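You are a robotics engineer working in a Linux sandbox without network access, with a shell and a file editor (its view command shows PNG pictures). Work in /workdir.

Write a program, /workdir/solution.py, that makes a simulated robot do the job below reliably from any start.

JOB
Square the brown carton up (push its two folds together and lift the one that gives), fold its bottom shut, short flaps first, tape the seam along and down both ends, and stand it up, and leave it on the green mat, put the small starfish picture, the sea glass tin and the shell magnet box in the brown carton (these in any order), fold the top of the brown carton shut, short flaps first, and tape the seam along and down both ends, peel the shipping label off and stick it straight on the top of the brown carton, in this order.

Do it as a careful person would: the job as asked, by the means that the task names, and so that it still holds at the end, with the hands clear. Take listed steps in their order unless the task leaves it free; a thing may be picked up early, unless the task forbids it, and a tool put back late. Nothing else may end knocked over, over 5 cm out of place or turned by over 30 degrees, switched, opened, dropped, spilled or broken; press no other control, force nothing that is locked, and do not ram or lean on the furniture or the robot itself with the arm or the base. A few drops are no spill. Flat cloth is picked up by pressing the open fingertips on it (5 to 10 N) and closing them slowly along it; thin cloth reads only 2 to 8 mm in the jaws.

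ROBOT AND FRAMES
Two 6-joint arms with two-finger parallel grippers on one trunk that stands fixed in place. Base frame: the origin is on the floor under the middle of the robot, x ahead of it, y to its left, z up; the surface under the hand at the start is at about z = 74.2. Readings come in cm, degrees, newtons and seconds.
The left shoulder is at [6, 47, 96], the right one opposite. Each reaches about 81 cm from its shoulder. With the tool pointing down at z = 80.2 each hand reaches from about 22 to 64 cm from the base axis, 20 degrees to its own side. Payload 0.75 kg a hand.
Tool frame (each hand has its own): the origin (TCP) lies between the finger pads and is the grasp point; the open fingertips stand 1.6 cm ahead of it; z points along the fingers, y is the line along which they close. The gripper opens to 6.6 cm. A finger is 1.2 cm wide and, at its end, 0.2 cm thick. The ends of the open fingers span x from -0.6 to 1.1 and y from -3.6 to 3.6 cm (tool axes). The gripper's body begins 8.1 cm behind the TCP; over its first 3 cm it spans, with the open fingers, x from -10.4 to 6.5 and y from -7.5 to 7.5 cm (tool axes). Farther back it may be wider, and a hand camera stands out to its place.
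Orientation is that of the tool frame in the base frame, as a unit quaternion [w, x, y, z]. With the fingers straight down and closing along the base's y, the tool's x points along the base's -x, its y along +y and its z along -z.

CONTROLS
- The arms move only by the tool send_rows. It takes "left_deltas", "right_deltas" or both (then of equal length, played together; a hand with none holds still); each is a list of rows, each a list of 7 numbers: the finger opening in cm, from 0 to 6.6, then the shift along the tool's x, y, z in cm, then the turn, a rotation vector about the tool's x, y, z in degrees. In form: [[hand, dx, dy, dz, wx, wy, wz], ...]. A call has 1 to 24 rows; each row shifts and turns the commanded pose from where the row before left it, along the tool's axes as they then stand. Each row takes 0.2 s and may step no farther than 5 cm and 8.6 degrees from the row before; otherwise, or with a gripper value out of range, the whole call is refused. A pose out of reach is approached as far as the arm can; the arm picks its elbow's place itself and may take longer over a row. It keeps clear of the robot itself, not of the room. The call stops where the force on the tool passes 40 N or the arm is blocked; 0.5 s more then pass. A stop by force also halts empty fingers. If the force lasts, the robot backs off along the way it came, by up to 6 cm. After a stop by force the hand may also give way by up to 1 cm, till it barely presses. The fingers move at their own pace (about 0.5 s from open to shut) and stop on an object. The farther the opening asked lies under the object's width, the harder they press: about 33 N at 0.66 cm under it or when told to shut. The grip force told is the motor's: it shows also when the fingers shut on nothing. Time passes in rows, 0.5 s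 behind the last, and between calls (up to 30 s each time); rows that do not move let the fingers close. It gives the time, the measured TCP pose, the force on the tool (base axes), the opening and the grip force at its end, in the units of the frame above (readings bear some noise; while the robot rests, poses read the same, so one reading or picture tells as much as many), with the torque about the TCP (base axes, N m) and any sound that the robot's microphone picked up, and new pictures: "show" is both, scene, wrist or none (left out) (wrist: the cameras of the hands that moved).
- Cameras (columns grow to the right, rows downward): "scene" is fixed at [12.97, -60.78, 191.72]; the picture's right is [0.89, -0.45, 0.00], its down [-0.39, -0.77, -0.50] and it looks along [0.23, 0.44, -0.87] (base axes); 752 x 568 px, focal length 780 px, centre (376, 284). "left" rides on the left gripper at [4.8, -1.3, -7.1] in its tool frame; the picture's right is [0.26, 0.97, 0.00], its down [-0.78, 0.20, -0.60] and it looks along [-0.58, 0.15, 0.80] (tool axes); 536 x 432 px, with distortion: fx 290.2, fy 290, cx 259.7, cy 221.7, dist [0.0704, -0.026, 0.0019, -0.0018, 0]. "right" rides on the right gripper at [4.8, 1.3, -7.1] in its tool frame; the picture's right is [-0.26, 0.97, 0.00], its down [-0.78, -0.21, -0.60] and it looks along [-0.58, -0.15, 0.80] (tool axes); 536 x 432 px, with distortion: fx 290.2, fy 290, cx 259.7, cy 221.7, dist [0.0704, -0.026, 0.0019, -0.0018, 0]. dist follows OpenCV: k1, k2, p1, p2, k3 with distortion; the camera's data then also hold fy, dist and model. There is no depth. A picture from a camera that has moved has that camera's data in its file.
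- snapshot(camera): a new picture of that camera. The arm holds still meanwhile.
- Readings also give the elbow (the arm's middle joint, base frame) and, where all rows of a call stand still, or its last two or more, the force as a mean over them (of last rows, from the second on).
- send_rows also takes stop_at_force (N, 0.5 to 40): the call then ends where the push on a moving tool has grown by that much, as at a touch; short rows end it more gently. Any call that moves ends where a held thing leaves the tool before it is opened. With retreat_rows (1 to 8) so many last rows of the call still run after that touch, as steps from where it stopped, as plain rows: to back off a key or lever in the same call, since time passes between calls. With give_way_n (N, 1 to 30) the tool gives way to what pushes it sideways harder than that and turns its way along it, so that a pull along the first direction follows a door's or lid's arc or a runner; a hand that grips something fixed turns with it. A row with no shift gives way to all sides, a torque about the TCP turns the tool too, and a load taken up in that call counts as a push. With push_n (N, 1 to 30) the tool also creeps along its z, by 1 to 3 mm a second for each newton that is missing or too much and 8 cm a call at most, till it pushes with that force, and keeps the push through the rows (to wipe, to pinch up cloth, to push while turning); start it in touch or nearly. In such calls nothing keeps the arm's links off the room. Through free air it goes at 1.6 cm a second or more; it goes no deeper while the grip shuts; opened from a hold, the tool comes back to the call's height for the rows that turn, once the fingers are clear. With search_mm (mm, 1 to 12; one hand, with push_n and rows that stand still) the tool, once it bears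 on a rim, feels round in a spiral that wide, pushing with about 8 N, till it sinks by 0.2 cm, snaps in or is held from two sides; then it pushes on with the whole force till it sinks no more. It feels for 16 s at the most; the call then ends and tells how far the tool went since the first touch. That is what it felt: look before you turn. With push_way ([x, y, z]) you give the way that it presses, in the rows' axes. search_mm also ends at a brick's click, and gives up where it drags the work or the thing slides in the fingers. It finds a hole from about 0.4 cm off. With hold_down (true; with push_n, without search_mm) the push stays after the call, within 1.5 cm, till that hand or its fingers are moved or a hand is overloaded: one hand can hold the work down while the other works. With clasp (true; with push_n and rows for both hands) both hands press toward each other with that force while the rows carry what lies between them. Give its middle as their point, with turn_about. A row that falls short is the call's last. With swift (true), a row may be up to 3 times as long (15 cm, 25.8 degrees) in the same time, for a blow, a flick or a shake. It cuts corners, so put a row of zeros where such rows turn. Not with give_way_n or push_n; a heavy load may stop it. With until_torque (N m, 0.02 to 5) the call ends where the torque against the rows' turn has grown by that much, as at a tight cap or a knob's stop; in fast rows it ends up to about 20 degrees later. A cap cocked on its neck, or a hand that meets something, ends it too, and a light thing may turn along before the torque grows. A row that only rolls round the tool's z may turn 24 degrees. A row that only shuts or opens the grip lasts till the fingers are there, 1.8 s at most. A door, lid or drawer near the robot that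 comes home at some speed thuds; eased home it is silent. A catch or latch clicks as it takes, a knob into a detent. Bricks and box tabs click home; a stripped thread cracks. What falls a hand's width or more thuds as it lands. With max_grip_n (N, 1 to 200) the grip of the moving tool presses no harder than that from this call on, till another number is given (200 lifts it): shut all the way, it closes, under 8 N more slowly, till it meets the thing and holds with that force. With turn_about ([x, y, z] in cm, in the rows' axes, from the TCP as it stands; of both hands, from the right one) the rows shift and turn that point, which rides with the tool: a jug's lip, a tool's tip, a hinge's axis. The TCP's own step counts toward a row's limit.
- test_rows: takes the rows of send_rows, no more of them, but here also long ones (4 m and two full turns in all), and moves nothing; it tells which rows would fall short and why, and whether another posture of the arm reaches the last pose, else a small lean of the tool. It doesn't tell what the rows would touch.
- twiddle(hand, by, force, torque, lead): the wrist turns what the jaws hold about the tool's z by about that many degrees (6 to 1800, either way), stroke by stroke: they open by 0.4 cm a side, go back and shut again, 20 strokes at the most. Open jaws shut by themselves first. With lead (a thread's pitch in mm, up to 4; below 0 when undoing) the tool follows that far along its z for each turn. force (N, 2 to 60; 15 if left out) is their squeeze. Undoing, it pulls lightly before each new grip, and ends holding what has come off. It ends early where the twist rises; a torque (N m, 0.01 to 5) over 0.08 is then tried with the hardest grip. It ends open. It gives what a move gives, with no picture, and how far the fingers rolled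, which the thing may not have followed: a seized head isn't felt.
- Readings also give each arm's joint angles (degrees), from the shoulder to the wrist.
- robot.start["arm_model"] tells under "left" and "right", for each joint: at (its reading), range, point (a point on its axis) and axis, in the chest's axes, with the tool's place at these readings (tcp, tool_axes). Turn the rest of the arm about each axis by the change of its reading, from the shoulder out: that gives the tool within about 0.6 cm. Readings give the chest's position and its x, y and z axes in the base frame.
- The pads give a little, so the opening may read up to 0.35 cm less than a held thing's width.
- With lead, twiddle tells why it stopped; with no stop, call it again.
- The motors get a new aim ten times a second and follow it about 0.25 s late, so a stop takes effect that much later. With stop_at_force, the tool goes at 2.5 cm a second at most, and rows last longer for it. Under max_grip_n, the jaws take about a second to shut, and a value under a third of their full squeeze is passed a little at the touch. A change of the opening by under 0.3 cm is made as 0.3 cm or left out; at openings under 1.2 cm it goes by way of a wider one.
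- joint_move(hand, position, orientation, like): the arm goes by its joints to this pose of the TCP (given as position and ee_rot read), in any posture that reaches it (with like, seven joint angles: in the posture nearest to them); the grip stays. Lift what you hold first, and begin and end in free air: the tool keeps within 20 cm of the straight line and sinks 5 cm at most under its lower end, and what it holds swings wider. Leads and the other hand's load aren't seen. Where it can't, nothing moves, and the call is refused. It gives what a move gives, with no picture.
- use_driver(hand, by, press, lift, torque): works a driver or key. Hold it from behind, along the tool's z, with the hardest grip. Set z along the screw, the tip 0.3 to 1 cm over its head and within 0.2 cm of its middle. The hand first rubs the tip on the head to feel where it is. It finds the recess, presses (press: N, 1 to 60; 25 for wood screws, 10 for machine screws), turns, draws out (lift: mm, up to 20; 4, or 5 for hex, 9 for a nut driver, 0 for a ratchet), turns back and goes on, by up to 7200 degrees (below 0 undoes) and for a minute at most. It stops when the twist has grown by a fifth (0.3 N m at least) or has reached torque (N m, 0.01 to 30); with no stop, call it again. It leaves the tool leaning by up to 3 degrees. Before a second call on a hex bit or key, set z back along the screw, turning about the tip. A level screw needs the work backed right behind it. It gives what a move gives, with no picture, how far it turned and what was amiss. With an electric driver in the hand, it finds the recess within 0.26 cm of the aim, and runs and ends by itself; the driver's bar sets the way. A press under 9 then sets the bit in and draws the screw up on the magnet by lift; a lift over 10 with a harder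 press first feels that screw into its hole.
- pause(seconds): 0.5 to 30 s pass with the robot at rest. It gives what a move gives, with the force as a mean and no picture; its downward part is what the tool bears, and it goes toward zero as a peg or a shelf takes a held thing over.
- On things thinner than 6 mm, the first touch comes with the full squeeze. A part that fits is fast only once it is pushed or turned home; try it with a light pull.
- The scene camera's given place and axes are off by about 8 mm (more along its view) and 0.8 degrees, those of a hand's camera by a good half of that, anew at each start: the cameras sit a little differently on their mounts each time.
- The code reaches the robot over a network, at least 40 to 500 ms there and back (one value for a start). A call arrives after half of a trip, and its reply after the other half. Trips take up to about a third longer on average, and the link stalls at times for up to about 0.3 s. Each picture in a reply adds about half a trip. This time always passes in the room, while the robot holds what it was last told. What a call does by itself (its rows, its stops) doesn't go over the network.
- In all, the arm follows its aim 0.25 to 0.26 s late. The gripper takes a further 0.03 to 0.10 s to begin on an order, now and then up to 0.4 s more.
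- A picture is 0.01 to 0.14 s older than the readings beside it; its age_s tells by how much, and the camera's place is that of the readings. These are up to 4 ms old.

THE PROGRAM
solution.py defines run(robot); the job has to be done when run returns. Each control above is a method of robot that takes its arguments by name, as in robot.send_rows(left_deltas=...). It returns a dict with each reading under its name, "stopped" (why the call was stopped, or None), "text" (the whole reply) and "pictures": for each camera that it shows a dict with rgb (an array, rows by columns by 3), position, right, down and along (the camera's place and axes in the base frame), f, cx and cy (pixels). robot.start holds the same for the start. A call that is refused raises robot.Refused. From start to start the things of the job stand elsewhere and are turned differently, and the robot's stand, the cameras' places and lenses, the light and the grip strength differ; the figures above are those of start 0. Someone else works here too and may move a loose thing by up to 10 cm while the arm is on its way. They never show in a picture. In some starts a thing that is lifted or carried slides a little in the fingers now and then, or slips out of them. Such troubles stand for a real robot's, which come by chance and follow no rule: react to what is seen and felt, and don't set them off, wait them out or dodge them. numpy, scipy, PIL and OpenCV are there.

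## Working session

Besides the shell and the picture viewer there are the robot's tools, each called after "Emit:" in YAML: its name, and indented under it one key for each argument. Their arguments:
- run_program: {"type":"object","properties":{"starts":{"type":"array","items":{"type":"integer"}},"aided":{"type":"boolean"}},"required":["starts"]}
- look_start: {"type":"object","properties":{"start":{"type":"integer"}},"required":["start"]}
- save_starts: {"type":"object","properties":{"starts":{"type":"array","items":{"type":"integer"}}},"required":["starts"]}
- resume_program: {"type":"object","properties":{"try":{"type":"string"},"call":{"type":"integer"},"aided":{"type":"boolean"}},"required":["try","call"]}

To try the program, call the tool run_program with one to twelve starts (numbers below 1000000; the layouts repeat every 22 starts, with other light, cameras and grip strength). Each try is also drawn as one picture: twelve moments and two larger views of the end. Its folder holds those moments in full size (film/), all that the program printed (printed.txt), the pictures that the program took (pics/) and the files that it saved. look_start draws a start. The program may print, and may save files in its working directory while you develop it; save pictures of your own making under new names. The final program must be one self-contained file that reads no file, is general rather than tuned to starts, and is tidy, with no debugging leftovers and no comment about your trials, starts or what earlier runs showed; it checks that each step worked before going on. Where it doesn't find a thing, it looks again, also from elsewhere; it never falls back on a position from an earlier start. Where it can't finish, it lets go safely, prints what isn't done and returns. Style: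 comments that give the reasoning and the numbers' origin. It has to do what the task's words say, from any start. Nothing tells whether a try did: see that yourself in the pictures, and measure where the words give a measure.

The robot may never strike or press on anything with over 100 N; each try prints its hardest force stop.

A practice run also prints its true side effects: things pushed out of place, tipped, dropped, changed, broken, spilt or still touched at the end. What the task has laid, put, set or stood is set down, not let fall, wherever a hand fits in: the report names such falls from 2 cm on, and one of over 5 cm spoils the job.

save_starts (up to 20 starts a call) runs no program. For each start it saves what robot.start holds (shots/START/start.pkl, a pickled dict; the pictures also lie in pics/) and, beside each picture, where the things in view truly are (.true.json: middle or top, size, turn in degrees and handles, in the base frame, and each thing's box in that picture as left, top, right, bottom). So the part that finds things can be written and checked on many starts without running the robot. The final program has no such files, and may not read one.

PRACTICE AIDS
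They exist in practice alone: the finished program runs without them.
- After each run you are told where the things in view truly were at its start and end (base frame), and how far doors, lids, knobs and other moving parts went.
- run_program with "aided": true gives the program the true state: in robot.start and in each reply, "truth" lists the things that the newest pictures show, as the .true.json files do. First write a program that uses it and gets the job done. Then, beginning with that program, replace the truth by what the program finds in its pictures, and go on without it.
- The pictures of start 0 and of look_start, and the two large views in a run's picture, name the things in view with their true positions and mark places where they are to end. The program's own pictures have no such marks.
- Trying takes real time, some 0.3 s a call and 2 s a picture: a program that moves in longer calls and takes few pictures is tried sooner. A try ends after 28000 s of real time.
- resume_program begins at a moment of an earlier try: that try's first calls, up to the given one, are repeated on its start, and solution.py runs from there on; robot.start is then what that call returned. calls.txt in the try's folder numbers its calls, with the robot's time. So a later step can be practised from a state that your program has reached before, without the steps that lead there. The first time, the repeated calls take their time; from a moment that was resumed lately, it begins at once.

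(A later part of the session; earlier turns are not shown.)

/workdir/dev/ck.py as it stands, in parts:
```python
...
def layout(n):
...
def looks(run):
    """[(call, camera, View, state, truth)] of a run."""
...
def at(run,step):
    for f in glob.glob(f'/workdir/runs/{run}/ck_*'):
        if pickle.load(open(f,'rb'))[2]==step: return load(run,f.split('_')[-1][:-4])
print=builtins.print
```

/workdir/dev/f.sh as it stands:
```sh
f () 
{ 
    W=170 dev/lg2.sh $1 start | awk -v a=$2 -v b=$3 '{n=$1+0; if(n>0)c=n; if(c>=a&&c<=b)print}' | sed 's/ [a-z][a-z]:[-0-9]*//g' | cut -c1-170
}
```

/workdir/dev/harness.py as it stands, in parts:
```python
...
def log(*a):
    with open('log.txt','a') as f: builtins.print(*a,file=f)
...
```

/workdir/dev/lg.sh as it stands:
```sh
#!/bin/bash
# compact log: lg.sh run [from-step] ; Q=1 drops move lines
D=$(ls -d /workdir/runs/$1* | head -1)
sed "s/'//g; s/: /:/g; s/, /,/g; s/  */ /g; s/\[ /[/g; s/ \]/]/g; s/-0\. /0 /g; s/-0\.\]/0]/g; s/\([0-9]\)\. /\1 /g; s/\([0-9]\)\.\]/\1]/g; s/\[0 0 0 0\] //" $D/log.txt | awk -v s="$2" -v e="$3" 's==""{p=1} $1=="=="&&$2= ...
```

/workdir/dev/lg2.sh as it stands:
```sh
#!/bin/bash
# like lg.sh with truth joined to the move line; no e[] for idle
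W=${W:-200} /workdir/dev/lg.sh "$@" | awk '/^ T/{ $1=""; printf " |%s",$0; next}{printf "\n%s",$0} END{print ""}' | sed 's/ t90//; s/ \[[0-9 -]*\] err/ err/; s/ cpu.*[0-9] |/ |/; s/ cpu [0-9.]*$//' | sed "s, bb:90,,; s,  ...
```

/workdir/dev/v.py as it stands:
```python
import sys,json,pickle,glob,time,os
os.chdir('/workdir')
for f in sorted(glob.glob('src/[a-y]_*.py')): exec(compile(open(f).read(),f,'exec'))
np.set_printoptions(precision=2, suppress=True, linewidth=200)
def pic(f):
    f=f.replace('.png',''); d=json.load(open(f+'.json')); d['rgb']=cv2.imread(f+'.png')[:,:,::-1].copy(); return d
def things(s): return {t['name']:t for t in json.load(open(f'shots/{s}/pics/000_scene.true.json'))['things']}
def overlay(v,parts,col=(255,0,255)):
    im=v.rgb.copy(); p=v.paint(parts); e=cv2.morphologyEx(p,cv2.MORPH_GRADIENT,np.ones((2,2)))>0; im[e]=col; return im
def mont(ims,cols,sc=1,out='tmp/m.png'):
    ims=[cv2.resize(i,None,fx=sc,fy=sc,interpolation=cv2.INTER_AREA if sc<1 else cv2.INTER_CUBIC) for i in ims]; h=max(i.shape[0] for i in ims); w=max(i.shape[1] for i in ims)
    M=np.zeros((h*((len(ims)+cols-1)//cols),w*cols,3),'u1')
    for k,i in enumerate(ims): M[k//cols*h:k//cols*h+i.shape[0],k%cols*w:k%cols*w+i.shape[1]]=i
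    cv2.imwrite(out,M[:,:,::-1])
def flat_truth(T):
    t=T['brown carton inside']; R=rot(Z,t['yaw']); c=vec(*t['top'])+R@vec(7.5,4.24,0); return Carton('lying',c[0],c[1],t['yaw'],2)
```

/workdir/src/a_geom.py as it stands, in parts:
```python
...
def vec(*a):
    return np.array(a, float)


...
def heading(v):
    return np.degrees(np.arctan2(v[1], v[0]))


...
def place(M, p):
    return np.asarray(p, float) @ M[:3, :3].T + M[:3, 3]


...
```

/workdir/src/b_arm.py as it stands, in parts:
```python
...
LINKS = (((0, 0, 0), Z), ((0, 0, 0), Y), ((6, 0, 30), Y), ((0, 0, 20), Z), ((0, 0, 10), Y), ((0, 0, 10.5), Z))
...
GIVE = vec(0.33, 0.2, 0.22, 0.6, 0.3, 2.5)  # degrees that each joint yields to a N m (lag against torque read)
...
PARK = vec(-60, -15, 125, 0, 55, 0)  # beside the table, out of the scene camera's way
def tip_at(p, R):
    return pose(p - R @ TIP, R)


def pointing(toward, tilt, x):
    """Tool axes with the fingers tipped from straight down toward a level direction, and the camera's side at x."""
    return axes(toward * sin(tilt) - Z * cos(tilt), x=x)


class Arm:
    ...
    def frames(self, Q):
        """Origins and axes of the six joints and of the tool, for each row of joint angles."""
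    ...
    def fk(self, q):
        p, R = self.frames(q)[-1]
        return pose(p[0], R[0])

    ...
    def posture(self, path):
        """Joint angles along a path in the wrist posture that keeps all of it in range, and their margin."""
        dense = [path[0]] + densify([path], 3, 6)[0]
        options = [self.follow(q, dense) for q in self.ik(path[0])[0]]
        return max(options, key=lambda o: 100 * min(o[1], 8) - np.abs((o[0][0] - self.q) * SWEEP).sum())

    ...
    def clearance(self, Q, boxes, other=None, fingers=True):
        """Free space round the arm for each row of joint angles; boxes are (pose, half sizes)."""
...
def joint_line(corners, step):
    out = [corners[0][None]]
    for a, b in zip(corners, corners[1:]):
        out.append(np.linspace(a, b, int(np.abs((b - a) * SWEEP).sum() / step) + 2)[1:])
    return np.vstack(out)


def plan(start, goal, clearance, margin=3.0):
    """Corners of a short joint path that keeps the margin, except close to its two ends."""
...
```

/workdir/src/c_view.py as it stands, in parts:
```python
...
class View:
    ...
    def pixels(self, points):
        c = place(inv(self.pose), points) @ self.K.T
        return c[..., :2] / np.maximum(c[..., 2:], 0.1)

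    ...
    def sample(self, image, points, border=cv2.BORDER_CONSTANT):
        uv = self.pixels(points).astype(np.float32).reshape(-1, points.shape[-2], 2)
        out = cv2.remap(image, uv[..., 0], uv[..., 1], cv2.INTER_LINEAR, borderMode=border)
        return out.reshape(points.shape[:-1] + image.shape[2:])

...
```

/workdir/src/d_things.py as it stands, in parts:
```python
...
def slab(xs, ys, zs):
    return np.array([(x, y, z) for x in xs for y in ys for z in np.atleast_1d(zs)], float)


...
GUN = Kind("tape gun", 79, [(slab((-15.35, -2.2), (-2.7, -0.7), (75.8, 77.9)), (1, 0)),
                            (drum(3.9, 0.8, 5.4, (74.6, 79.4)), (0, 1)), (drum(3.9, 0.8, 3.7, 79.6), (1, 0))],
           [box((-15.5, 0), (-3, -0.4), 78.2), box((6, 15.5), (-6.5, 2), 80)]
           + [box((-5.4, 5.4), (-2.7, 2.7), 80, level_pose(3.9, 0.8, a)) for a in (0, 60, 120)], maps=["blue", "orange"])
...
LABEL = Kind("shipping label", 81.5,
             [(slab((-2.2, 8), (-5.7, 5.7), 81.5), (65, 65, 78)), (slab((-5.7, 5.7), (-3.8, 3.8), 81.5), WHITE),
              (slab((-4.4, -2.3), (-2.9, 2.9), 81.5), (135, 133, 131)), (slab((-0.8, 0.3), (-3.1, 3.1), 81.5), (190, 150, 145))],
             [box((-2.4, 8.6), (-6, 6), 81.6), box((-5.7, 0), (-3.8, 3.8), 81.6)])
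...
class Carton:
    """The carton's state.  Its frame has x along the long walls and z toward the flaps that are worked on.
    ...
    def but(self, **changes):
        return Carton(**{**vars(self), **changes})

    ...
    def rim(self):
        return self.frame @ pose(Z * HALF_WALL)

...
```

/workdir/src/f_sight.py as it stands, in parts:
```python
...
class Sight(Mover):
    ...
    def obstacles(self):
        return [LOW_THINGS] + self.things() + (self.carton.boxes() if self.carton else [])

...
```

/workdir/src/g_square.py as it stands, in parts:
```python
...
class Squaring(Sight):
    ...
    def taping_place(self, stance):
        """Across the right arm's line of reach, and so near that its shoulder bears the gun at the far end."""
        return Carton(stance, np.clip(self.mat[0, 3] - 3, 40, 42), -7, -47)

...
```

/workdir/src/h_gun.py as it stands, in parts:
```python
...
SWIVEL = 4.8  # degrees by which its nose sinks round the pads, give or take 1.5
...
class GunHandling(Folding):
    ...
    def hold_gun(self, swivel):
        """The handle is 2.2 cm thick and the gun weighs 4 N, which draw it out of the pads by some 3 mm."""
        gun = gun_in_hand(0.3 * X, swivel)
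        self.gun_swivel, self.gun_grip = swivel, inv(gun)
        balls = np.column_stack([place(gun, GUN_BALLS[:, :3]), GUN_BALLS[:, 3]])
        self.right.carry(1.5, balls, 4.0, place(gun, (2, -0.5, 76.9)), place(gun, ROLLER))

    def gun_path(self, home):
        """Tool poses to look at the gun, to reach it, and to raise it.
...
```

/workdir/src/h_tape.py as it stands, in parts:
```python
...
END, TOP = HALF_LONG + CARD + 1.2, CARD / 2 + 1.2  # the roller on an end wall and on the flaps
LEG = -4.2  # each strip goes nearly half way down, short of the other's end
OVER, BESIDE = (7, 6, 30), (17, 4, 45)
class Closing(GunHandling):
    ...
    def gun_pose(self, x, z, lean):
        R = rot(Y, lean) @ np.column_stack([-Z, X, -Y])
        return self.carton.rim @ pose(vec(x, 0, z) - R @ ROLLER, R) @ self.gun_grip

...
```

```bash
cd /workdir && cat > tmp/q2.py <<'E'
exec(open('/workdir/dev/ck.py').read())
def weight(R,Q):
    f=R.frames(Q); out=[((f[k][0]-R.shoulder)*f[0][1][:,:,0]).sum(1) for k in (2,4,6)]
    b=f[6][0]+f[6][1]@R.balance; return vec(0.091,0.1,0.042)@np.array(out)+0.04*((b-R.shoulder)*f[0][1][:,:,0]).sum(1)
for n in range(20):
    j=layout(n); R=j.right; L=j.left; home=j.places.pop(GUN); j.hold_gun(SWIVEL)
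    for st in ('on flaps','on bottom'):
        j.carton=j.taping_place(st).but(flaps=(90,)*4)
        L.q=L.q_read=L.posture([j.carton.rim@tip_at(vec(-7.5,0,0.4),pointing(X,45,-Z))])[0][0]
        R.q=PARK; path=j.gun_path(home); Q,m=R.posture(path); R.q=Q[-1]
        way = (OVER, BESIDE, (END, LEG, 48), (END, 0, 60), (0, TOP, 15), (-END, TOP, -30), (-END, LEG, -60), (-26, -2, 10))
        g=R.posture([j.gun_pose(*p) for p in way])[0][0]; boxes=j.obstacles()
        c=plan(R.q,g,lambda Q:R.clearance(Q,boxes,L)); P=joint_line(c,1); f=R.frames(P)[-1]
        tw=np.cross(R.balance,f[1][:,2])[:,1]*4
        print(n,st[3:],np.round(home[:2,3]).astype(int),'%.0f'%heading(home[:,0]),*[np.round(x).astype(int) for x in c],'z%.0f x%.0f'%(f[0][:,2].max(),f[0][:,0].max()),'tw %.0f..%.0f'%(tw.min(),tw.max()),'W%.1f/%.1f'%(weight(R,P).max(),weight(R,P)[0]),'s%.0f'%np.abs(P[:,4]).min())
E
python3 tmp/q2.py
```

```text
0 flaps [ 50 -40] 25 [-16  48  66  42 111 140] [-21  26  98  49 118 155] [  9 -11  51  87  46  98] [ 20   4 111 -53 -32  77] z160 x59 tw -11..12 W11.3/11.3 s0
0 bottom [ 50 -40] 25 [-16  48  66  42 111 140] [-10  35 100  89 118 167] [-23 -19  77  44  36  52] [ 20  12 117 -40 -42  60] z144 x61 tw -8..12 W11.3/11.3 s0
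1 flaps [ 48 -38] 0 [ -20   30  100 -127  -87  -40] [ -23   22  106 -109  -97  -17] [ 12   3 110 -58 -44  79] [ 20   4 111 -53 -32  77] z116 x54 tw -2..12 W9.3/9.3 s32
1 bottom [ 48 -38] 0 [ -20   30  100 -127  -87  -40] [ -23   22  106 -109  -97  -18] [ 17  10 116 -46 -54  53] [ 20  12 117 -40 -42  60] z110 x53 tw -4..12 W9.3/9.3 s42
2 flaps [ 50 -37] -10 [ -19   26  108 -120  -78  -38] [ -4   1 111 -63 -41  44] [ 12   3 110 -57 -44  79] [ 20   4 111 -53 -32  77] z115 x57 tw -2..12 W9.0/8.9 s32
2 bottom [ 50 -37] -10 [ -19   26  108 -120  -78  -38] [ -22   18  114 -102  -88  -16] [ 17  10 116 -46 -54  53] [ 20  12 117 -40 -42  60] z109 x53 tw -3..12 W8.9/8.9 s42
3 flaps [ 45 -37] -10 [ -21   19  120 -120  -76  -43] [ -4   3 111 -85 -55   0] [ 17   2 111 -58 -45  68] [ 20   4 111 -53 -32  77] z115 x53 tw -2..12 W8.6/7.7 s32
3 bottom [ 45 -37] -10 [ -21   19  120 -120  -76  -43] [ -8   7 119 -89 -67 -14] [ 17   9 117 -46 -54  53] [ 20  12 117 -40 -42  60] z109 x53 tw -3..12 W8.9/7.7 s42
4 flaps [ 45 -37] -10 [ -21   19  120 -120  -76  -43] [ -4   3 111 -85 -55   0] [ 17   2 111 -58 -45  68] [ 20   4 111 -53 -32  77] z115 x53 tw -2..12 W8.6/7.7 s32
4 bottom [ 45 -37] -10 [ -21   19  120 -120  -76  -43] [ -8   7 119 -89 -67 -14] [ 17   9 117 -46 -54  53] [ 20  12 117 -40 -42  60] z109 x53 tw -3..12 W8.9/7.7 s42
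5 flaps [ 45 -37] -10 [ -21   19  120 -120  -76  -43] [ -4   3 111 -85 -55   0] [ 17   2 111 -58 -45  68] [ 20   4 111 -53 -32  77] z115 x53 tw -2..12 W8.6/7.7 s32
5 bottom [ 45 -37] -10 [ -21   19  120 -120  -76  -43] [ -8   7 119 -89 -67 -14] [ 17   9 117 -46 -54  53] [ 20  12 117 -40 -42  60] z109 x53 tw -3..12 W8.9/7.7 s42
6 flaps [ 45 -37] -10 [ -21   19  120 -120  -76  -43] [ -4   3 111 -85 -55   0] [ 17   2 111 -58 -45  68] [ 20   4 111 -53 -32  77] z115 x53 tw -2..12 W8.6/7.7 s32
6 bottom [ 45 -37] -10 [ -21   19  120 -120  -76  -43] [ -8   7 119 -89 -67 -14] [ 17   9 117 -46 -54  53] [ 20  12 117 -40 -42  60] z109 x53 tw -3..12 W8.9/7.7 s42
7 flaps [ 49 -41] -10 [ -24   26  108 -123  -81  -40] [  9   5  99 -71 -55  50] [ 19   7 107 -56 -32  80] z121 x55 tw -4..12 W9.2/8.8 s32
7 bottom [ 49 -41] -10 [ -24   26  108 -123  -81  -40] [  9  11 104 -60 -62  37] [ 19  15 113 -42 -41  63] z116 x55 tw -6..12 W9.4/8.8 s41
8 flaps [ 49 -43] 20 [-21  45  72  41 108 139] [-24  24 102  49 118 154] [  5 -13  55  87  44  97] [ 20   4 111 -53 -32  77] z159 x59 tw -11..12 W11.0/11.0 s0
8 bottom [ 49 -43] 20 [-21  45  72  41 108 139] [-24  26 104  53 118 149] [  5 -12  56  90  42  94] [ 20  12 117 -40 -42  60] z158 x62 tw -12..12 W11.0/11.0 s0
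9 flaps [ 42 -38] 5 [-22  25 110  49  88 134] [-17 -10  72  94 118  99] [ 16  -3  97  -2  -5 105] [ 20   4 111 -53 -32  77] z137 x59 tw -1..12 W8.7/8.3 s0
9 bottom [ 42 -38] 5 [-22  25 110  49  88 134] [-17  -9  73  96 118  97] [ 16   2 100   7 -11  95] [ 20  12 117 -40 -42  60] z137 x60 tw -0..12 W9.1/8.3 s0
10 flaps [ 62 -43] 0 [ -18   53   50 -132  -98  -18] [ -23   47   56 -121  -97  -21] [  5   3  85 -57 -39  39] [ 19   7 107 -56 -32  80] z134 x64 tw -9..14 W12.6/12.6 s32
10 bottom [ 62 -43] 0 [ -18   53   50 -132  -98  -18] [-29  20  80 -65 -85   9] [ 19  15 113 -42 -41  63] z124 x62 tw -10..14 W12.6/12.6 s41
11 flaps [ 49 -41] -8 [ -24   27  105 -124  -83  -39] [  9   5  98 -72 -56  50] [ 19   7 107 -56 -32  80] z121 x55 tw -4..12 W9.3/9.0 s32
11 bottom [ 49 -41] -8 [ -24   27  105 -124  -83  -39] [  9  11 103 -61 -63  37] [ 19  15 113 -42 -41  63] z116 x56 tw -6..12 W9.4/9.0 s41
12 flaps [ 49 -41] -8 [ -24   27  105 -124  -83  -39] [  9   5  98 -72 -56  50] [ 19   7 107 -56 -32  80] z121 x55 tw -4..12 W9.3/9.0 s32
12 bottom [ 49 -41] -8 [ -24   27  105 -124  -83  -39] [  9  11 103 -61 -63  37] [ 19  15 113 -42 -41  63] z116 x56 tw -6..12 W9.4/9.0 s41
13 flaps [ 41 -37] 20 [-17  30 100  42  96 132] [-13  -5  64  88 118  98] [ 18  -1  93  -4  -2 105] [ 20   4 111 -53 -32  77] z137 x59 tw -1..12 W9.0/8.9 s0
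13 bottom [ 41 -37] 20 [-17  30 100  42  96 132] [-13  -4  65  90 118  96] [18  4 97  4 -8 94] [ 20  12 117 -40 -42  60] z136 x61 tw 0..12 W9.3/8.9 s0
14 flaps [ 44 -36] -10 [ -21   17  123 -119  -75  -44] [ -4   2 113 -85 -54   0] [ 17   2 111 -58 -45  68] [ 20   4 111 -53 -32  77] z115 x53 tw -2..12 W8.6/7.4 s32
14 bottom [ 44 -36] -10 [ -21   17  123 -119  -75  -44] [ -9  14 117 -98 -79 -24] [ 17   9 117 -46 -54  53] [ 20  12 117 -40 -42  60] z109 x53 tw -3..12 W8.9/7.4 s42
15 flaps [ 49 -41] -8 [ -24   27  105 -124  -83  -39] [  9   5  98 -72 -56  50] [ 19   7 107 -56 -32  80] z121 x55 tw -4..12 W9.3/9.0 s32
15 bottom [ 49 -41] -8 [ -24   27  105 -124  -83  -39] [  9  11 103 -61 -63  37] [ 19  15 113 -42 -41  63] z116 x56 tw -6..12 W9.4/9.0 s41
16 flaps [ 49 -41] -8 [ -24   27  105 -124  -83  -39] [  9   5  98 -72 -56  50] [ 19   7 107 -56 -32  80] z121 x55 tw -4..12 W9.3/9.0 s32
16 bottom [ 49 -41] -8 [ -24   27  105 -124  -83  -39] [  9  11 103 -61 -63  37] [ 19  15 113 -42 -41  63] z116 x56 tw -6..12 W9.4/9.0 s41
17 flaps [ 54 -40] 15 [-17  49  64  47 106 147] [-27  36  22  79  71 120] [ 19   7 107 -56 -32  80] z133 x72 tw 0..13 W12.4/11.6 s0
17 bottom [ 54 -40] 15 [-17  49  64  47 106 147] [-27  37  23  82  70 117] [ 17  13  80   5  -4 102] [ 19  15 113 -42 -41  63] z132 x72 tw -1..13 W12.5/11.6 s0
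18 flaps [ 45 -37] -10 [ -21   19  120 -120  -76  -43] [ -4   3 111 -85 -55   0] [ 17   2 111 -58 -45  68] [ 20   4 111 -53 -32  77] z115 x53 tw -2..12 W8.6/7.7 s32
18 bottom [ 45 -37] -10 [ -21   19  120 -120  -76  -43] [ -8   7 119 -89 -67 -14] [ 17   9 117 -46 -54  53] [ 20  12 117 -40 -42  60] z109 x53 tw -3..12 W8.9/7.7 s42
19 flaps [ 45 -37] -10 [ -21   19  120 -120  -76  -43] [ -4   3 111 -85 -55   0] [ 17   2 111 -58 -45  68] [ 20   4 111 -53 -32  77] z115 x53 tw -2..12 W8.6/7.7 s32
19 bottom [ 45 -37] -10 [ -21   19  120 -120  -76  -43] [ -8   7 120 -89 -67 -14] [ 17   9 117 -46 -54  53] [ 20  12 117 -40 -42  60] z109 x53 tw -3..12 W8.9/7.7 s42
```

```bash
cd /workdir && cat > tmp/q3.py <<'E'
exec(open('/workdir/dev/ck.py').read())
j=at('079_start37','fold'); R=j.right; j.hold_gun(SWIVEL)
for st in ('on flaps','on bottom'):
    j.carton=Carton(st,41,-7,-47,flaps=(90,)*4); rim=j.carton.rim[:3,:3]
    for p in ((END,LEG,45),(END,LEG,70),(END,-1,55),(4,TOP,18),(-5,TOP,10),(-END,-1,-60),(-END,LEG,-60),(-END,LEG,-75)):
        q=R.posture([j.gun_pose(*x) for x in (OVER,p)])[0][-1]; f=R.frames(q); at_=place(R.fk(q),R.point)
        J=np.array([np.cross(Rr[0]@ax,at_-pp[0]) for (pp,Rr),(_,ax) in zip(f,LINKS)]).T  # cm per rad
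        J=rim.T@J
        C=J@np.diag(np.radians(GIVE)/100)@J.T
        fr=vec(0.12,1.15,0.36,0.18,0.2,0.2)
        print(st,p,'Cxx %.2f Cxz %.2f Czz %.2f Cxy %.2f Cyz %.2f Cyy %.2f'%(C[0,0],C[0,2],C[2,2],C[0,1],C[1,2],C[1,1]),'fric x',np.round(J[0]*np.radians(fr),2),'z',np.round(J[2]*np.radians(fr),2))
E
python3 tmp/q3.py
```

```text
on flaps (12.549999999999999, -4.2, 45) Cxx 0.24 Cxz -0.04 Czz 0.26 Cxy 0.01 Cyz 0.07 Cyy 0.06 fric x [-0.1 -0.1 -0.1  0.   0.  -0. ] z [-0.  -1.  -0.2  0.1 -0.1  0.1]
on flaps (12.549999999999999, -4.2, 70) Cxx 0.20 Cxz 0.02 Czz 0.28 Cxy 0.02 Cyz 0.05 Cyy 0.05 fric x [-0.1 -0.1 -0.1  0.   0.  -0. ] z [-0.  -0.9 -0.1  0.1 -0.1  0.1]
on flaps (12.549999999999999, -1, 55) Cxx 0.21 Cxz -0.03 Czz 0.28 Cxy 0.01 Cyz 0.06 Cyy 0.05 fric x [-0.1 -0.1 -0.1  0.   0.  -0. ] z [-0.  -0.9 -0.2  0.1 -0.1  0.1]
on flaps (4, 1.375, 18) Cxx 0.29 Cxz -0.06 Czz 0.23 Cxy 0.00 Cyz 0.08 Cyy 0.05 fric x [-0.1 -0.  -0.1 -0.   0.  -0.1] z [-0.  -1.  -0.3  0.  -0.1  0. ]
on flaps (-5, 1.375, 10) Cxx 0.30 Cxz -0.05 Czz 0.22 Cxy 0.03 Cyz 0.09 Cyy 0.07 fric x [-0.1  0.   0.  -0.  -0.  -0.1] z [-0.  -1.1 -0.3  0.  -0.1  0. ]
on flaps (-12.549999999999999, -1, -60) Cxx 0.26 Cxz 0.05 Czz 0.26 Cxy 0.03 Cyz 0.06 Cyy 0.06 fric x [-0.1  0.1  0.1  0.  -0.1 -0. ] z [-0.  -1.  -0.2 -0.1 -0.  -0.1]
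on flaps (-12.549999999999999, -4.2, -60) Cxx 0.26 Cxz 0.04 Czz 0.26 Cxy 0.03 Cyz 0.06 Cyy 0.06 fric x [-0.1  0.1  0.1  0.  -0.1 -0. ] z [-0.  -1.  -0.2 -0.1 -0.1 -0.1]
on flaps (-12.549999999999999, -4.2, -75) Cxx 0.22 Cxz 0.02 Czz 0.28 Cxy 0.02 Cyz 0.05 Cyy 0.06 fric x [-0.1  0.1  0.1  0.  -0.1 -0. ] z [-0.  -1.  -0.1 -0.1 -0.1 -0.1]
on bottom (12.549999999999999, -4.2, 45) Cxx 0.24 Cxz -0.03 Czz 0.24 Cxy 0.02 Cyz 0.08 Cyy 0.07 fric x [-0.1 -0.2 -0.1  0.   0.  -0. ] z [-0.  -1.  -0.1  0.1 -0.1  0.1]
on bottom (12.549999999999999, -4.2, 70) Cxx 0.21 Cxz 0.02 Czz 0.27 Cxy 0.03 Cyz 0.06 Cyy 0.06 fric x [-0.1 -0.2 -0.1  0.1  0.  -0. ] z [-0.  -0.9 -0.1  0.  -0.1  0.1]
on bottom (12.549999999999999, -1, 55) Cxx 0.22 Cxz -0.01 Czz 0.26 Cxy 0.02 Cyz 0.07 Cyy 0.06 fric x [-0.1 -0.2 -0.1  0.   0.  -0. ] z [-0.  -0.9 -0.1  0.1 -0.1  0.1]
on bottom (4, 1.375, 18) Cxx 0.28 Cxz -0.05 Czz 0.21 Cxy 0.01 Cyz 0.10 Cyy 0.08 fric x [-0.1 -0.1 -0.1  0.   0.  -0.1] z [-0.  -1.  -0.2  0.  -0.1  0. ]
on bottom (-5, 1.375, 10) Cxx 0.29 Cxz -0.06 Czz 0.21 Cxy 0.02 Cyz 0.11 Cyy 0.09 fric x [-0.1  0.   0.  -0.  -0.  -0.1] z [-0.  -1.1 -0.3  0.  -0.1  0. ]
on bottom (-12.549999999999999, -1, -60) Cxx 0.26 Cxz 0.03 Czz 0.25 Cxy 0.02 Cyz 0.07 Cyy 0.07 fric x [-0.1  0.2  0.1  0.  -0.1 -0. ] z [-0.  -1.  -0.2 -0.1 -0.1 -0.1]
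on bottom (-12.549999999999999, -4.2, -60) Cxx 0.27 Cxz 0.03 Czz 0.24 Cxy 0.01 Cyz 0.07 Cyy 0.08 fric x [-0.1  0.2  0.1  0.  -0.1 -0. ] z [-0.  -1.  -0.2 -0.1 -0.1 -0.1]
on bottom (-12.549999999999999, -4.2, -75) Cxx 0.23 Cxz 0.01 Czz 0.27 Cxy 0.01 Cyz 0.06 Cyy 0.07 fric x [-0.1  0.2  0.1  0.  -0.1 -0. ] z [-0.  -1.  -0.1 -0.1 -0.1 -0.1]
```

```bash
cd /workdir && . dev/f.sh; f 079_start53 756 900 | head -70
```

```text
765 l[39.5 1.1 90.4] e[0.1 0 0.1] F[1 -2 -1] g0.00 r[42.1 -15.4 90.5] e[0.1 0 0.2] F[3 3 0] g0.00
766 l[39.4 1.1 84.6] e[0 0 0.3] F[1 -1 1] g0.00 r[42 -15.6 84.5] e[-0.1 -0.2 0.2] F[1 0 1] g0.00
767 l[39.4 1.2 84.2] e[-0.1 0.1 -0.1] F[1 -1 8] g0.00 r[42 -15.6 84.4] e[-0.1 -0.3 0] F[0 1 7] g0.00
768 l[37.4 7 84.3] e[-0.2 0.1 -0.1] F[2 -4 3] g0.00 r[37.2 -10.4 84.4] e[0.3 -0.7 0] F[0 -4 7] g0.00 | C[43.8,2.1,79.2] y-57
769 l[37.6 7.1 84.9] e[0 0.2 -0.2] F[0 0 -1] g0.00 r[36.8 -10.1 85.1] e[0 -0.3 -0.1] F[-1 -1 -2] g0.00
770 l[37.6 7.2 90.1] e[-0.1 0.3 -0.3] F[0 -1 -3] g0.00 r[36.8 -10 90.1] e[-0.1 -0.3 -0.3] F[0 -1 -1] g0.00
 carton [37.4 -1.9] turn -56.7 skew 90 err [-0.0 0.1] turn 0.3 skew -0 agree 0.98 misfit 3212
 spot shipping label 0.76 [48.8 29.3] 0 err [0.2 -0.2] 1
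784 l[42 29.4 82.7] e[0.4 0.1 0.4] F[-1 -1 2] g3.00
787 l[44.7 29.3 81.7] e[-0.1 0 0.1] F[-1 0 3] g3.00
788 l[44.8 29.3 81.9] e[0 0 0.3] F[-11 5 10] g0.00
789 l[48.5 29.3 87.8] e[-0.2 0 -0.3] F[-1 0 -4] g0.00
790 l[50.1 29.3 93] e[-0.2 0 -0.5] F[0 0 -3] g0.00
 feeder bare False
 spot shipping label 0.56 [46.1 32.5] 9 err [-0.6 -3.2] 15
 spot shipping label none 0.00
 spot shipping label 0.43 [55 29.3] 151 err [11.1 -0.9] -77
 spot shipping label none 0.00
 spot shipping label none 0.00
 spot shipping label none 0.00
 spot shipping label none 0.00
 spot shipping label 0.45 [40.7 28.8] 3 err [-21 4.2] 47
 spot shipping label none 0.00
 spot shipping label none 0.00
 spot shipping label none 0.00
 spot shipping label none 0.00
TROUBLE peel_label reach_for survey Trouble the shipping label was not found
838 l[31 50.6 106.1] e[0.1 0.1 -0.4] F[0 0 0] g6.55 | C[43.8,2.1,79.2] y-57
839 l[33.8 51.9 112.4] e[0.1 0 -0.5] F[-3 -1 -2] g6.55
840 r[21.5 -73.7 94.9] e[-0.1 0.2 -0.2] F[1 -1 0] g1.99
 backed off 841
 carton [37.4 -1.9] turn -56.7 skew 90 err [-0.0 0.2] turn 0.3 skew -0 agree 0.98 misfit 4588
 spot shipping label 0.49 [52 17.9] 99 err [9.1 -19.7] 60
 spot shipping label 0.41 [40.7 29.7] -1 err [-11 -0.8] 73
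 spot shipping label 0.58 [52.3 27.2] 110 err [8.5 -2.7] -84
 spot shipping label 0.46 [56.8 35.4] -146 err [11.6 -3] 2
 spot shipping label none 0.00
 spot shipping label 0.45 [41.8 37.7] -19 err [10.8 2] -156
 spot shipping label none 0.00
 spot shipping label 0.55 [59.8 27] -158 err [-2.1 3] -89
 spot shipping label none 0.00
 spot shipping label none 0.00
 spot shipping label none 0.00
 spot shipping label none 0.00
TROUBLE peel_label reach_for approach travel Trouble the path is out of the left arms range
893 l[30.9 50.5 106.1] e[0 0.1 -0.4] F[0 0 1] g6.55
894 l[33.8 51.9 112.3] e[0.1 0.1 -0.4] F[-3 0 -2] g6.55
895 r[21.3 -73.4 94.7] e[-0.1 0.2 -0.2] F[0 0 0] g1.99
 backed off 896
 carton [37.4 -1.9] turn -56.6 skew 89 err [-0.0 0.1] turn 0.3 skew -1 agree 0.98 misfit 4591
TROUBLE peel_label reach_for approach travel Trouble the path is out of the left arms range
```

```bash
cd /workdir && cat > tmp/q4.py <<'E'
exec(open('/workdir/dev/ck.py').read())
ims=[]
for run in ('079_start53','079_start25','079_start26','079_start32','079_start40','079_start56'):
    L=open(f'runs/{run}/log.txt').read().split('\n'); k=[i for i,l in enumerate(L) if 'feeder bare' in l][0]
    n=max(int(l.split()[0]) for l in L[k-6:k] if l[:1].isdigit())+2
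    for c,cam,make,st,tr in looks(run):
        if c==n:
            v=make(); F=st['places'][LABEL]; im=v.rgb.copy()
            vals=[]
            for xs in ((3,4,5),(6.5,7),(-1,0,1)):
                P=place(F,slab(xs,range(-3,4),LABEL.level)); s=v.sample(v.shade*v.clear,P[None]); vals.append(np.round(np.percentile(s,[10,50,90]),2))
                for u in v.pixels(P): cv2.circle(im,tuple(np.round(u).astype(int)),2,(255,0,255) if xs[0]==3 else (0,255,0) if xs[0]>0 else (0,0,255),-1)
            print(run,n,*vals); ims.append(im)
mont(ims,3,0.8)
E
python3 tmp/q4.py
```

```text
079_start53 792 [0.  0.  2.2] [0. 0. 0.] [0. 0. 0.]
079_start25 770 [0.  2.3 2.3] [0.  0.  2.3] [0. 0. 0.]
079_start26 784 [0.  0.  2.3] [0.  2.3 2.3] [0. 0. 0.]
079_start32 779 [2.1 2.1 2.2] [2.1 2.1 2.2] [0. 0. 0.]
079_start40 739 [0.  2.1 2.2] [0.  1.3 2.2] [0.  0.  2.2]
079_start56 779 [2.1 2.2 2.2] [2.1 2.1 2.2] [0.  2.2 2.2]
```

View /workdir/tmp/m.png

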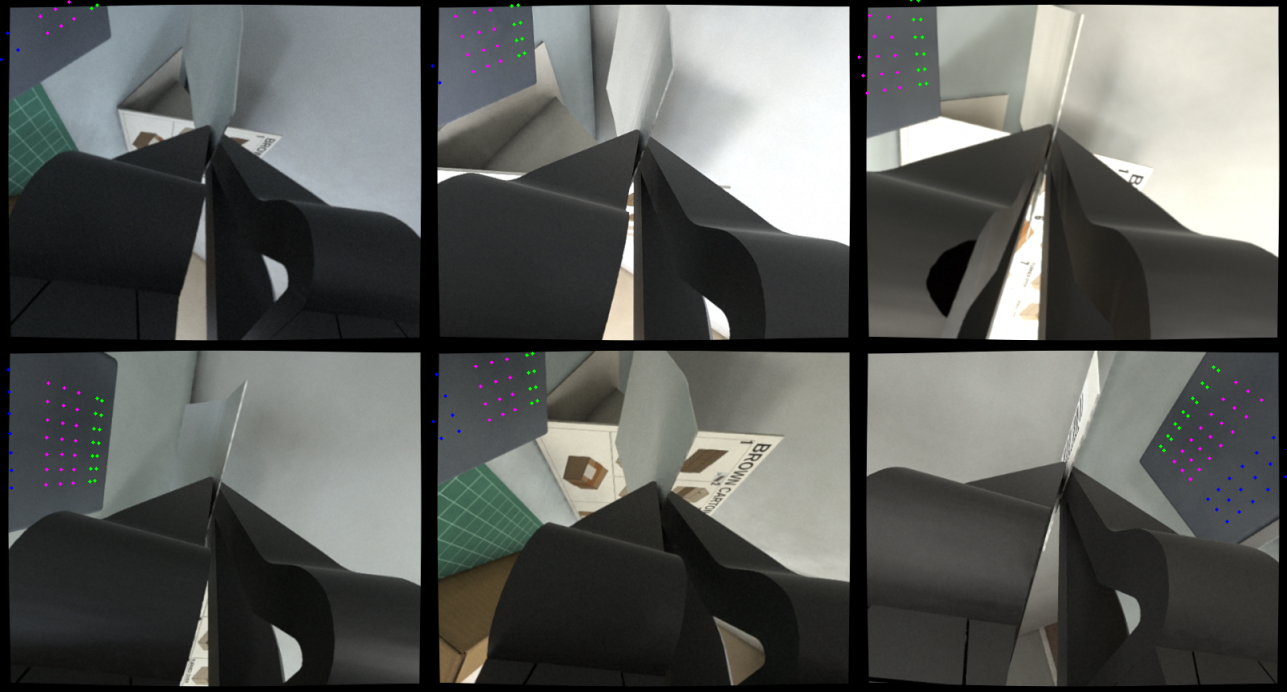

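```bash
cd /workdir && W=190 dev/lg2.sh 079_start31 square | cut -c1-190 | head -48; echo; W=190 dev/lg2.sh 079_start53 square stand | cut -c1-190 | head -40
```

```text
== square call 113 t 245
 carton [37.9 -2.1] turn -99.8 skew 3 err [0.1 0.0] turn 0.2 skew 1 agree 0.96 misfit 1313 | lw:2 C[39.1,5.3,74.4] y-100 t0
123 l[39.5 7.7 81.4] e[-0.1 -0.1 0.3] F[-1 1 -1] g0.00 r[36 -13.1 81.2] e[0 -0.1 0.1] F[0 0 0] g0.00
124 l[39.4 7.5 75.7] e[-0.2 -0.3 0.6] F[-1 0 4] g0.00 r[36.1 -13.2 75.1] e[0.1 -0.3 0] F[-1 0 2] g0.00
125 l[39.5 7.6 75.7] e[-0.1 -0.2 0.6] F[-3 2 12] g0.00 r[36.1 -13.2 75.1] e[0.1 -0.3 0] F[2 1 10] g0.00
126 l[44.6 -0.4 75.8] e[0.2 0.2 0.7] F[-3 7 11] g0.00 r[36.9 -20.7 75] e[-0.4 -0.3 -0.1] F[2 4 0] g0.00 | lw:2 C[43.8,-2.6,74.4] y-111 t0
127 l[44.4 -0.7 76.1] e[-0.1 -0.1 0.2] F[4 -4 -2] g0.00 r[36.8 -20.9 75.5] e[-0.5 -0.6 -0.4] F[0 -1 -3] g0.00 | lw:2 C[43.7,-2.6,74.4] y-111 t0
128 l[44.2 -0.6 80.9] e[-0.2 0 -0.2] F[0 0 -2] g0.00 r[37 -20.8 80.9] e[-0.2 -0.4 -0.2] F[0 0 -2] g0.00
 carton [41.1 -9.6] turn -110.7 skew 3 err [0.1 0.0] turn 0.4 skew 1 agree 0.97 misfit 1720
 carton [41.1 -9.6] turn -110.3 skew 3 err [0.1 0.0] turn 0.7 skew 1 agree 0.98 misfit 1075
136 l[48.2 9.8 80.7] e[0 0.1 -0.5] F[5 -3 -1] g0.00 r[33.9 -29 80.9] e[0.1 0 0.2] F[-1 -1 0] g0.00
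137 l[47.9 9.3 75.8] e[-0.2 0.1 0.1] F[-2 1 1] g0.00 r[34.1 -28.7 75.7] e[0 -0.1 0] F[0 -1 2] g0.00
138 l[47.7 9.2 74.5] e[-0.3 0.2 0.3] F[-9 10 12] g0.00 r[34.4 -28.2 74.8] e[0.3 0.1 0.1] F[-2 -1 2] g0.00
140 l[48 8.9 74.5] e[0.4 0.8 0.3] F[-8 12 13] g0.00 r[34.4 -27.1 74.7] e[-0.1 0 0] F[-1 -1 2] g0.00
141 l[45.7 5.6 74.6] e[-2 -2.5 0.4] F[-1 8 6] g0.00 r[35 -25.8 75.1] e[0.4 1.4 0.4] F[-2 -1 0] g0.00 | lw:2 C[42.0,-5.0,74.4] y-105 t0
142 l[45.6 5.4 74.5] e[-2 -2.6 0.3] F[-3 8 5] g0.00 r[35.3 -25.1 77.6] e[0.6 1.6 0.9] F[0 0 -3] g0.00 | lw:2 C[41.9,-5.2,74.4] y-104 t0
143 l[45.9 5.7 74.6] e[-1.7 -2.3 0.4] F[-6 -5 8] g0.00 r[35.1 -24.9 81] e[-0.2 0.3 0.1] F[0 0 -3] g0.00
144 l[47.3 7.7 74.5] e[-0.3 -0.3 0.3] F[-3 0 6] g0.00 r[39.2 -13.4 88.1] e[-0.3 0.4 -0.1] F[-3 -3 -1] g0.00
145 l[47.3 7.7 74.5] e[-0.3 -0.3 0.3] F[0 -2 1] g0.00 r[39.6 -12.2 88.3] e[-0.4 0.3 -0.1] F[-2 -3 0] g0.00
146 l[45.8 4.1 86.8] e[-0.2 0.1 -0.4] F[0 0 -2] g0.00 r[39.6 -12.2 88.2] e[-0.4 0.3 -0.3] F[2 3 -1] g0.00
147 l[47 6.6 81.6] e[-0.1 0 0.1] F[0 1 1] g0.00 r[39.5 -12.2 88.3] e[-0.5 0.3 -0.2] F[-2 -2 0] g0.00
148 l[48 9.9 77.4] e[-0.3 0 -0.6] F[5 -2 -3] g0.00 r[37.3 -18 89.7] e[-0.5 0.4 -0.5] F[2 2 -1] g0.00
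149 l[48.6 11.7 81.6] e[-0.3 0.2 -0.6] F[2 -1 -1] g0.00 r[36.5 -19.8 93.9] e[-0.5 0.5 -0.3] F[0 0 -1] g0.00
 carton [39.9 -12.6] turn -104.2 skew 4 err [-0.2 -0.1] turn -0.2 skew 2 agree 0.98 misfit 1481 | C[41.9,-5.2,74.4] y-104 t0
 carton [40.0 -12.6] turn -104.3 skew 4 err [-0.1 -0.1] turn -0.3 skew 2 agree 0.97 misfit 1653 | lw:2 C[41.9,-5.2,74.4] y-104 t0
163 l[42.5 -3.2 81.7] e[0 -0.3 0.6] F[0 0 -1] g0.00 r[37.4 -23.2 81.4] e[0.2 0 0.3] F[-1 0 0] g0.00
164 l[42.4 -3.3 76] e[-0.1 -0.4 0.9] F[1 0 1] g0.00 r[37.3 -23.5 75.2] e[0 -0.2 0.1] F[0 1 2] g0.00
165 l[42.4 -3.3 75.9] e[-0.1 -0.4 0.8] F[-3 3 13] g0.00 r[37.1 -23.6 74.9] e[-0.2 -0.4 -0.2] F[0 0 4] g0.00
166 l[44.2 -1.4 75.8] e[-0.3 -0.8 0.7] F[1 -5 4] g0.00 r[37.3 -21 74.9] e[0 -0.6 -0.2] F[-3 -4 7] g0.00 | lw:2 C[43.5,-3.3,74.4] y-108 t0
167 l[44.3 -0.8 76.1] e[-0.1 -0.2 0.2] F[3 -4 -1] g0.00 r[37.5 -20.6 75.9] e[0.2 -0.2 0] F[1 0 -2] g0.00 | lw:2 C[43.6,-3.0,74.4] y-108 t0
168 l[44.4 -0.9 81.3] e[0 -0.3 0.2] F[-1 0 -3] g0.00 r[37.3 -20.7 81.1] e[0.1 -0.3 0] F[1 -1 -2] g0.00
 carton [41.1 -10.3] turn -108.4 skew 4 err [-0.2 -0.2] turn -0.4 skew 2 agree 0.97 misfit 1846
 carton [41.2 -10.1] turn -108.0 skew 4 err [-0.1 0.0] turn 0.1 skew 2 agree 0.98 misfit 1066
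177 l[47.6 9.4 80.9] e[0.1 0 -0.3] F[6 -4 -1] g0.00 r[34.8 -30 80.8] e[0.1 -0.1 0] F[-2 -1 1] g0.00
178 l[47.6 9.1 75.8] e[0.2 0.2 0.1] F[0 0 1] g0.00 r[34.7 -29.5 75.7] e[-0.2 0 0] F[-2 0 2] g0.00
182 l[47.7 8.6 74.6] e[0.4 -0.1 0.4] F[1 0 1] g0.00 r[35.2 -29.1 74.8] e[0.2 0 0.1] F[-2 -2 1] g0.00
185 l[47.5 8.1 74.5] e[0.5 0.3 0.3] F[-4 6 5] g0.00 r[35.2 -28.1 74.7] e[-0.2 -0.1 0] F[-2 -1 1] g0.00
186 l[43.9 3.9 74.9] e[-3 -3.8 0.7] F[-1 1 1] g0.00 r[35.7 -26.2 75.3] e[0.3 1.8 0.6] F[-1 1 1] g0.00 | lw:2 C[40.8,-6.9,74.4] y-99 t0
187 l[44 3.9 75] e[-3 -3.8 0.8] F[-4 4 1] g0.00 r[35.9 -25.8 77.7] e[0.4 1.7 1] F[0 0 -2] g0.00
188 l[46.8 6.9 74.6] e[-0.1 -0.7 0.4] F[-2 1 0] g0.00 r[35.9 -26.2 80.8] e[-0.1 -0.1 -0.1] F[1 0 -2] g0.00
189 l[47.3 7.6 74.7] e[0.3 -0.1 0.5] F[0 -1 1] g0.00 r[39.6 -14.9 88.1] e[-0.2 -0.4 -0.1] F[-3 -3 0] g0.00
190 l[47.2 7.5 74.7] e[0.2 -0.2 0.5] F[1 0 0] g0.00 r[40 -13.7 88.3] e[-0.2 -0.5 0] F[-1 -4 0] g0.00
191 l[45.6 3.4 87.2] e[0 -0.1 0] F[0 0 -2] g0.00 r[39.8 -13.4 88.2] e[-0.4 -0.3 -0.3] F[2 2 0] g0.00
192 l[46.6 6.1 81.9] e[0.1 -0.1 0.5] F[1 0 0] g0.00 r[40 -13.7 88.3] e[-0.2 -0.5 -0.1] F[-2 -2 0] g0.00
193 l[47.8 9.5 78.2] e[0.2 -0.1 0.2] F[4 -3 -2] g0.00 r[38 -19.5 89.9] e[-0.3 -0.5 -0.3] F[2 2 -1] g0.00
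194 l[48.3 11.2 82.2] e[0.1 0 0] F[5 -2 -2] g0.00 r[37.3 -21.5 93.9] e[-0.3 -0.4 -0.3] F[0 1 -2] g0.00
 carton [39.5 -14.3] turn -98.8 skew 4 err [-0.1 -0.0] turn 0.2 skew 2 agree 0.98 misfit 1378 | C[40.8,-6.9,74.4] y-99 t0


== square call 90 t 193
 carton [38.2 -2.1] turn -100.1 skew 4 err [-0.0 -0.1] turn -0.1 skew 2 agree 0.96 misfit 1943 | lw:2 C[39.5,5.4,74.4] y-100 t0
100 l[39.9 7.8 81.1] e[0 0.1 0] F[1 -1 -1] g0.00 r[36.2 -12.9 81.3] e[0 0 0.2] F[1 0 0] g0.00
101 l[39.9 7.8 75.5] e[0 0.1 0.4] F[0 2 3] g0.00 r[36.3 -13.1 75.5] e[0.1 -0.1 0.4] F[-1 -1 5] g0.00 | lw:2 C[39.5,5.4,74.5] y-100 t0
102 l[40 7.8 75.5] e[0.1 0.1 0.4] F[0 -1 10] g0.00 r[36.3 -13.1 75.5] e[0.1 -0.1 0.4] F[-1 -2 16] g0.00 | lw:2 C[39.5,5.4,74.4] y-100 t0
103 l[43.3 -3.3 75.3] e[0.5 0.7 0.2] F[-3 7 9] g0.00 r[33.9 -22.7 75.5] e[0 0.2 0.4] F[3 4 4] g0.00 | lw:2 C[42.2,-5.3,74.4] y-115 t0
104 l[42.9 -3.5 75.6] e[0.2 0.4 -0.3] F[0 1 -3] g0.00 r[33.7 -23.2 75.9] e[-0.2 -0.2 0] F[1 2 -3] g0.00 | lw:2 C[42.0,-5.4,74.4] y-115 t0
105 l[42.8 -3.6 80.7] e[0.1 0.3 -0.4] F[0 0 -2] g0.00 r[33.8 -23.1 81.1] e[-0.1 -0.1 0] F[-1 0 -2] g0.00
 carton [38.9 -12.3] turn -114.9 skew 4 err [0.0 -0.1] turn 0.1 skew 2 agree 0.97 misfit 3174
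 carton [38.8 -12.4] turn -114.8 skew 4 err [0.0 -0.2] turn 0.2 skew 2 agree 0.98 misfit 3019
114 l[47.6 6.3 81.2] e[0.2 0 0] F[1 -1 0] g0.00 r[30.4 -31.1 80.8] e[0.2 0.2 0.1] F[0 1 -1] g0.00
115 l[47.1 5.8 75.6] e[-0.2 0 -0.1] F[-3 1 1] g0.00 r[30.7 -30.6 76.1] e[0.4 0.3 0.3] F[-1 -1 1] g0.00
117 l[47 5.7 74.1] e[-0.1 0.2 -0.1] F[-7 6 7] g0.00 r[30.5 -30.6 74.7] e[0 -0.1 0] F[-2 -2 2] g0.00
118 l[47.1 5.5 74.1] e[0.4 0.8 -0.1] F[-5 9 11] g0.00 r[31 -29.5 74.6] e[0 -0.1 -0.1] F[-2 -2 1] g0.00
119 l[46.6 4.5 74.1] e[-0.1 -0.2 -0.1] F[2 22 5] g0.00 r[31.5 -29.2 74.8] e[0.5 0.3 0] F[-12 -18 2] g0.00 | lw:2 C[42.1,-5.4,74.4] y-115 t0
120 l[46.7 4.5 74.1] e[0 0 -0.1] F[4 22 7] g0.00 r[31.5 -29.1 76.4] e[0.3 -0.1 -0.3] F[-9 -20 -2] g0.00 | lw:2 C[42.1,-5.4,74.9] y-115 t3
121 l[46.8 4.5 74.1] e[0.1 0 -0.1] F[0 5 2] g0.00 r[31.8 -28 80.6] e[0 -0.4 -0.3] F[-2 -4 -3] g0.00 | lw:22 C[42.2,-5.3,74.6] y-115 t1
122 l[47.1 5.1 74.1] e[0.5 0.5 -0.1] F[2 3 2] g0.00 r[37.6 -16.6 89.4] e[0.7 -0.1 1.2] F[-4 -5 15] g0.00 | lw:85 C[42.6,-4.9,74.5] y-115 t1
123 l[47.1 5.1 74.1] e[0.4 0.5 -0.1] F[0 4 2] g0.00 r[38.2 -15.3 89.5] e[0.7 0 1.2] F[-2 -3 12] g0.00 | C[42.6,-4.8,74.5] y-114 t1
124 l[45.2 1.1 86.5] e[0.3 0.5 -0.7] F[-1 2 -2] g0.00 r[38.1 -15.3 89.4] e[0.6 0 0.9] F[3 0 8] g0.00 | lw:126 C[41.6,-6.9,80.7] y-114 t35
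125 l[46.3 3.6 81.1] e[0.2 0.4 -0.4] F[-2 4 2] g0.00 r[38.1 -15.2 89.5] e[0.6 0.1 1] F[-1 -3 10] g0.00 | lw:110 C[42.1,-5.6,78.0] y-114 t19
126 l[47.5 6.6 77.5] e[0 0.1 -0.5] F[5 -3 -2] g0.00 r[34.9 -21.2 89.9] e[0 -0.3 -0.3] F[2 4 -1] g0.00 | lw:69 C[42.4,-4.9,74.4] y-115 t0
127 l[48.2 8.1 81.6] e[-0.1 0.1 -0.6] F[4 -2 -3] g0.00 r[34 -23.1 93.9] e[0 -0.3 -0.3] F[0 1 -2] g0.00
 carton [41.0 -7.3] turn -115.7 skew 68 err [-0.2 0.1] turn -0.7 skew -1 agree 0.90 misfit 13291 | C[42.4,-4.9,74.4] y-115 t0
== stand call 132 t 277
```

```bash
cd /workdir && grep -h TRIAL runs/04*/log.txt runs/05*/log.txt | cut -c1-150 | head -40; for r in runs/07[5689]_*; do awk -v r=$r '/^== square/{s=1} /^== stand/{s=0} s&&/carton \[/{n++} END{printf "%s:%d ", substr(r,6), n}' $r/log.txt; done
```

```text
TRIAL 0 22 0.55 z0 75.12 10 (z76.9 F25) 18 (z79.2 F13) 28 (z81.5 F7)
TRIAL -0.35 22 0.55 z0 74.87 16 (z76.8 F22) 25 (z79.2 F9) 33 (z81.2 F2)
TRIAL -0.6 22 0.55 z0 74.80 19 (z76.9 F19) 28 (z79.1 F4) 33 (z81.1 F2)
TRIAL 0 22 0.9 z0 75.38 20 (z77.4 F19) 31 (z80.1 F10) 39 (z81.9 F2)
TRIAL -0.35 22 0.9 z0 75.06 22 (z77.3 F20) 42 (z79.9 F5) 36 (z81.9 F-1)
TRIAL 0.25 22 0.9 z0 75.51 27 (z78.1 F16) 47 (z80.3 F1) 38 (z82.0 F-2)
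TRIAL -0.35 15 0.9 z0 74.96 29 (z77.3 F7) 39 (z79.6 F0) 35 (z81.4 F-1)
TRIAL -0.35 28 0.7 z0 75.07 32 (z77.8 F14) 32 (z79.8 F-2) 28 (z81.6 F-1)
075_start0:4 075_start1:4 075_start10:4 075_start11:6 075_start12:4 075_start3:4 075_start4:4 075_start5:4 075_start6:4 075_start7:4 075_start8:4 075_start9:4 076_start13:4 076_start14:4 076_start17:4 076_start19:4 076_start2:4 076_start22:4 076_start23:4 076_start25:4 076_start28:4 076_start31:5 076_start32:4 076_start8:4 078_start26:4 078_start27:4 078_start29:4 078_start30:8 078_start33:4 078_start34:4 078_start37:4 078_start38:4 078_start40:4 078_start50:4 078_start53:4 078_start54:4 079_start25:4 079_start26:4 079_start29:4 079_start30:4 079_start31:41 079_start32:4 079_start37:4 079_start40:4 079_start53:4 079_start55:4 079_start56:4 079_start57:0 
```

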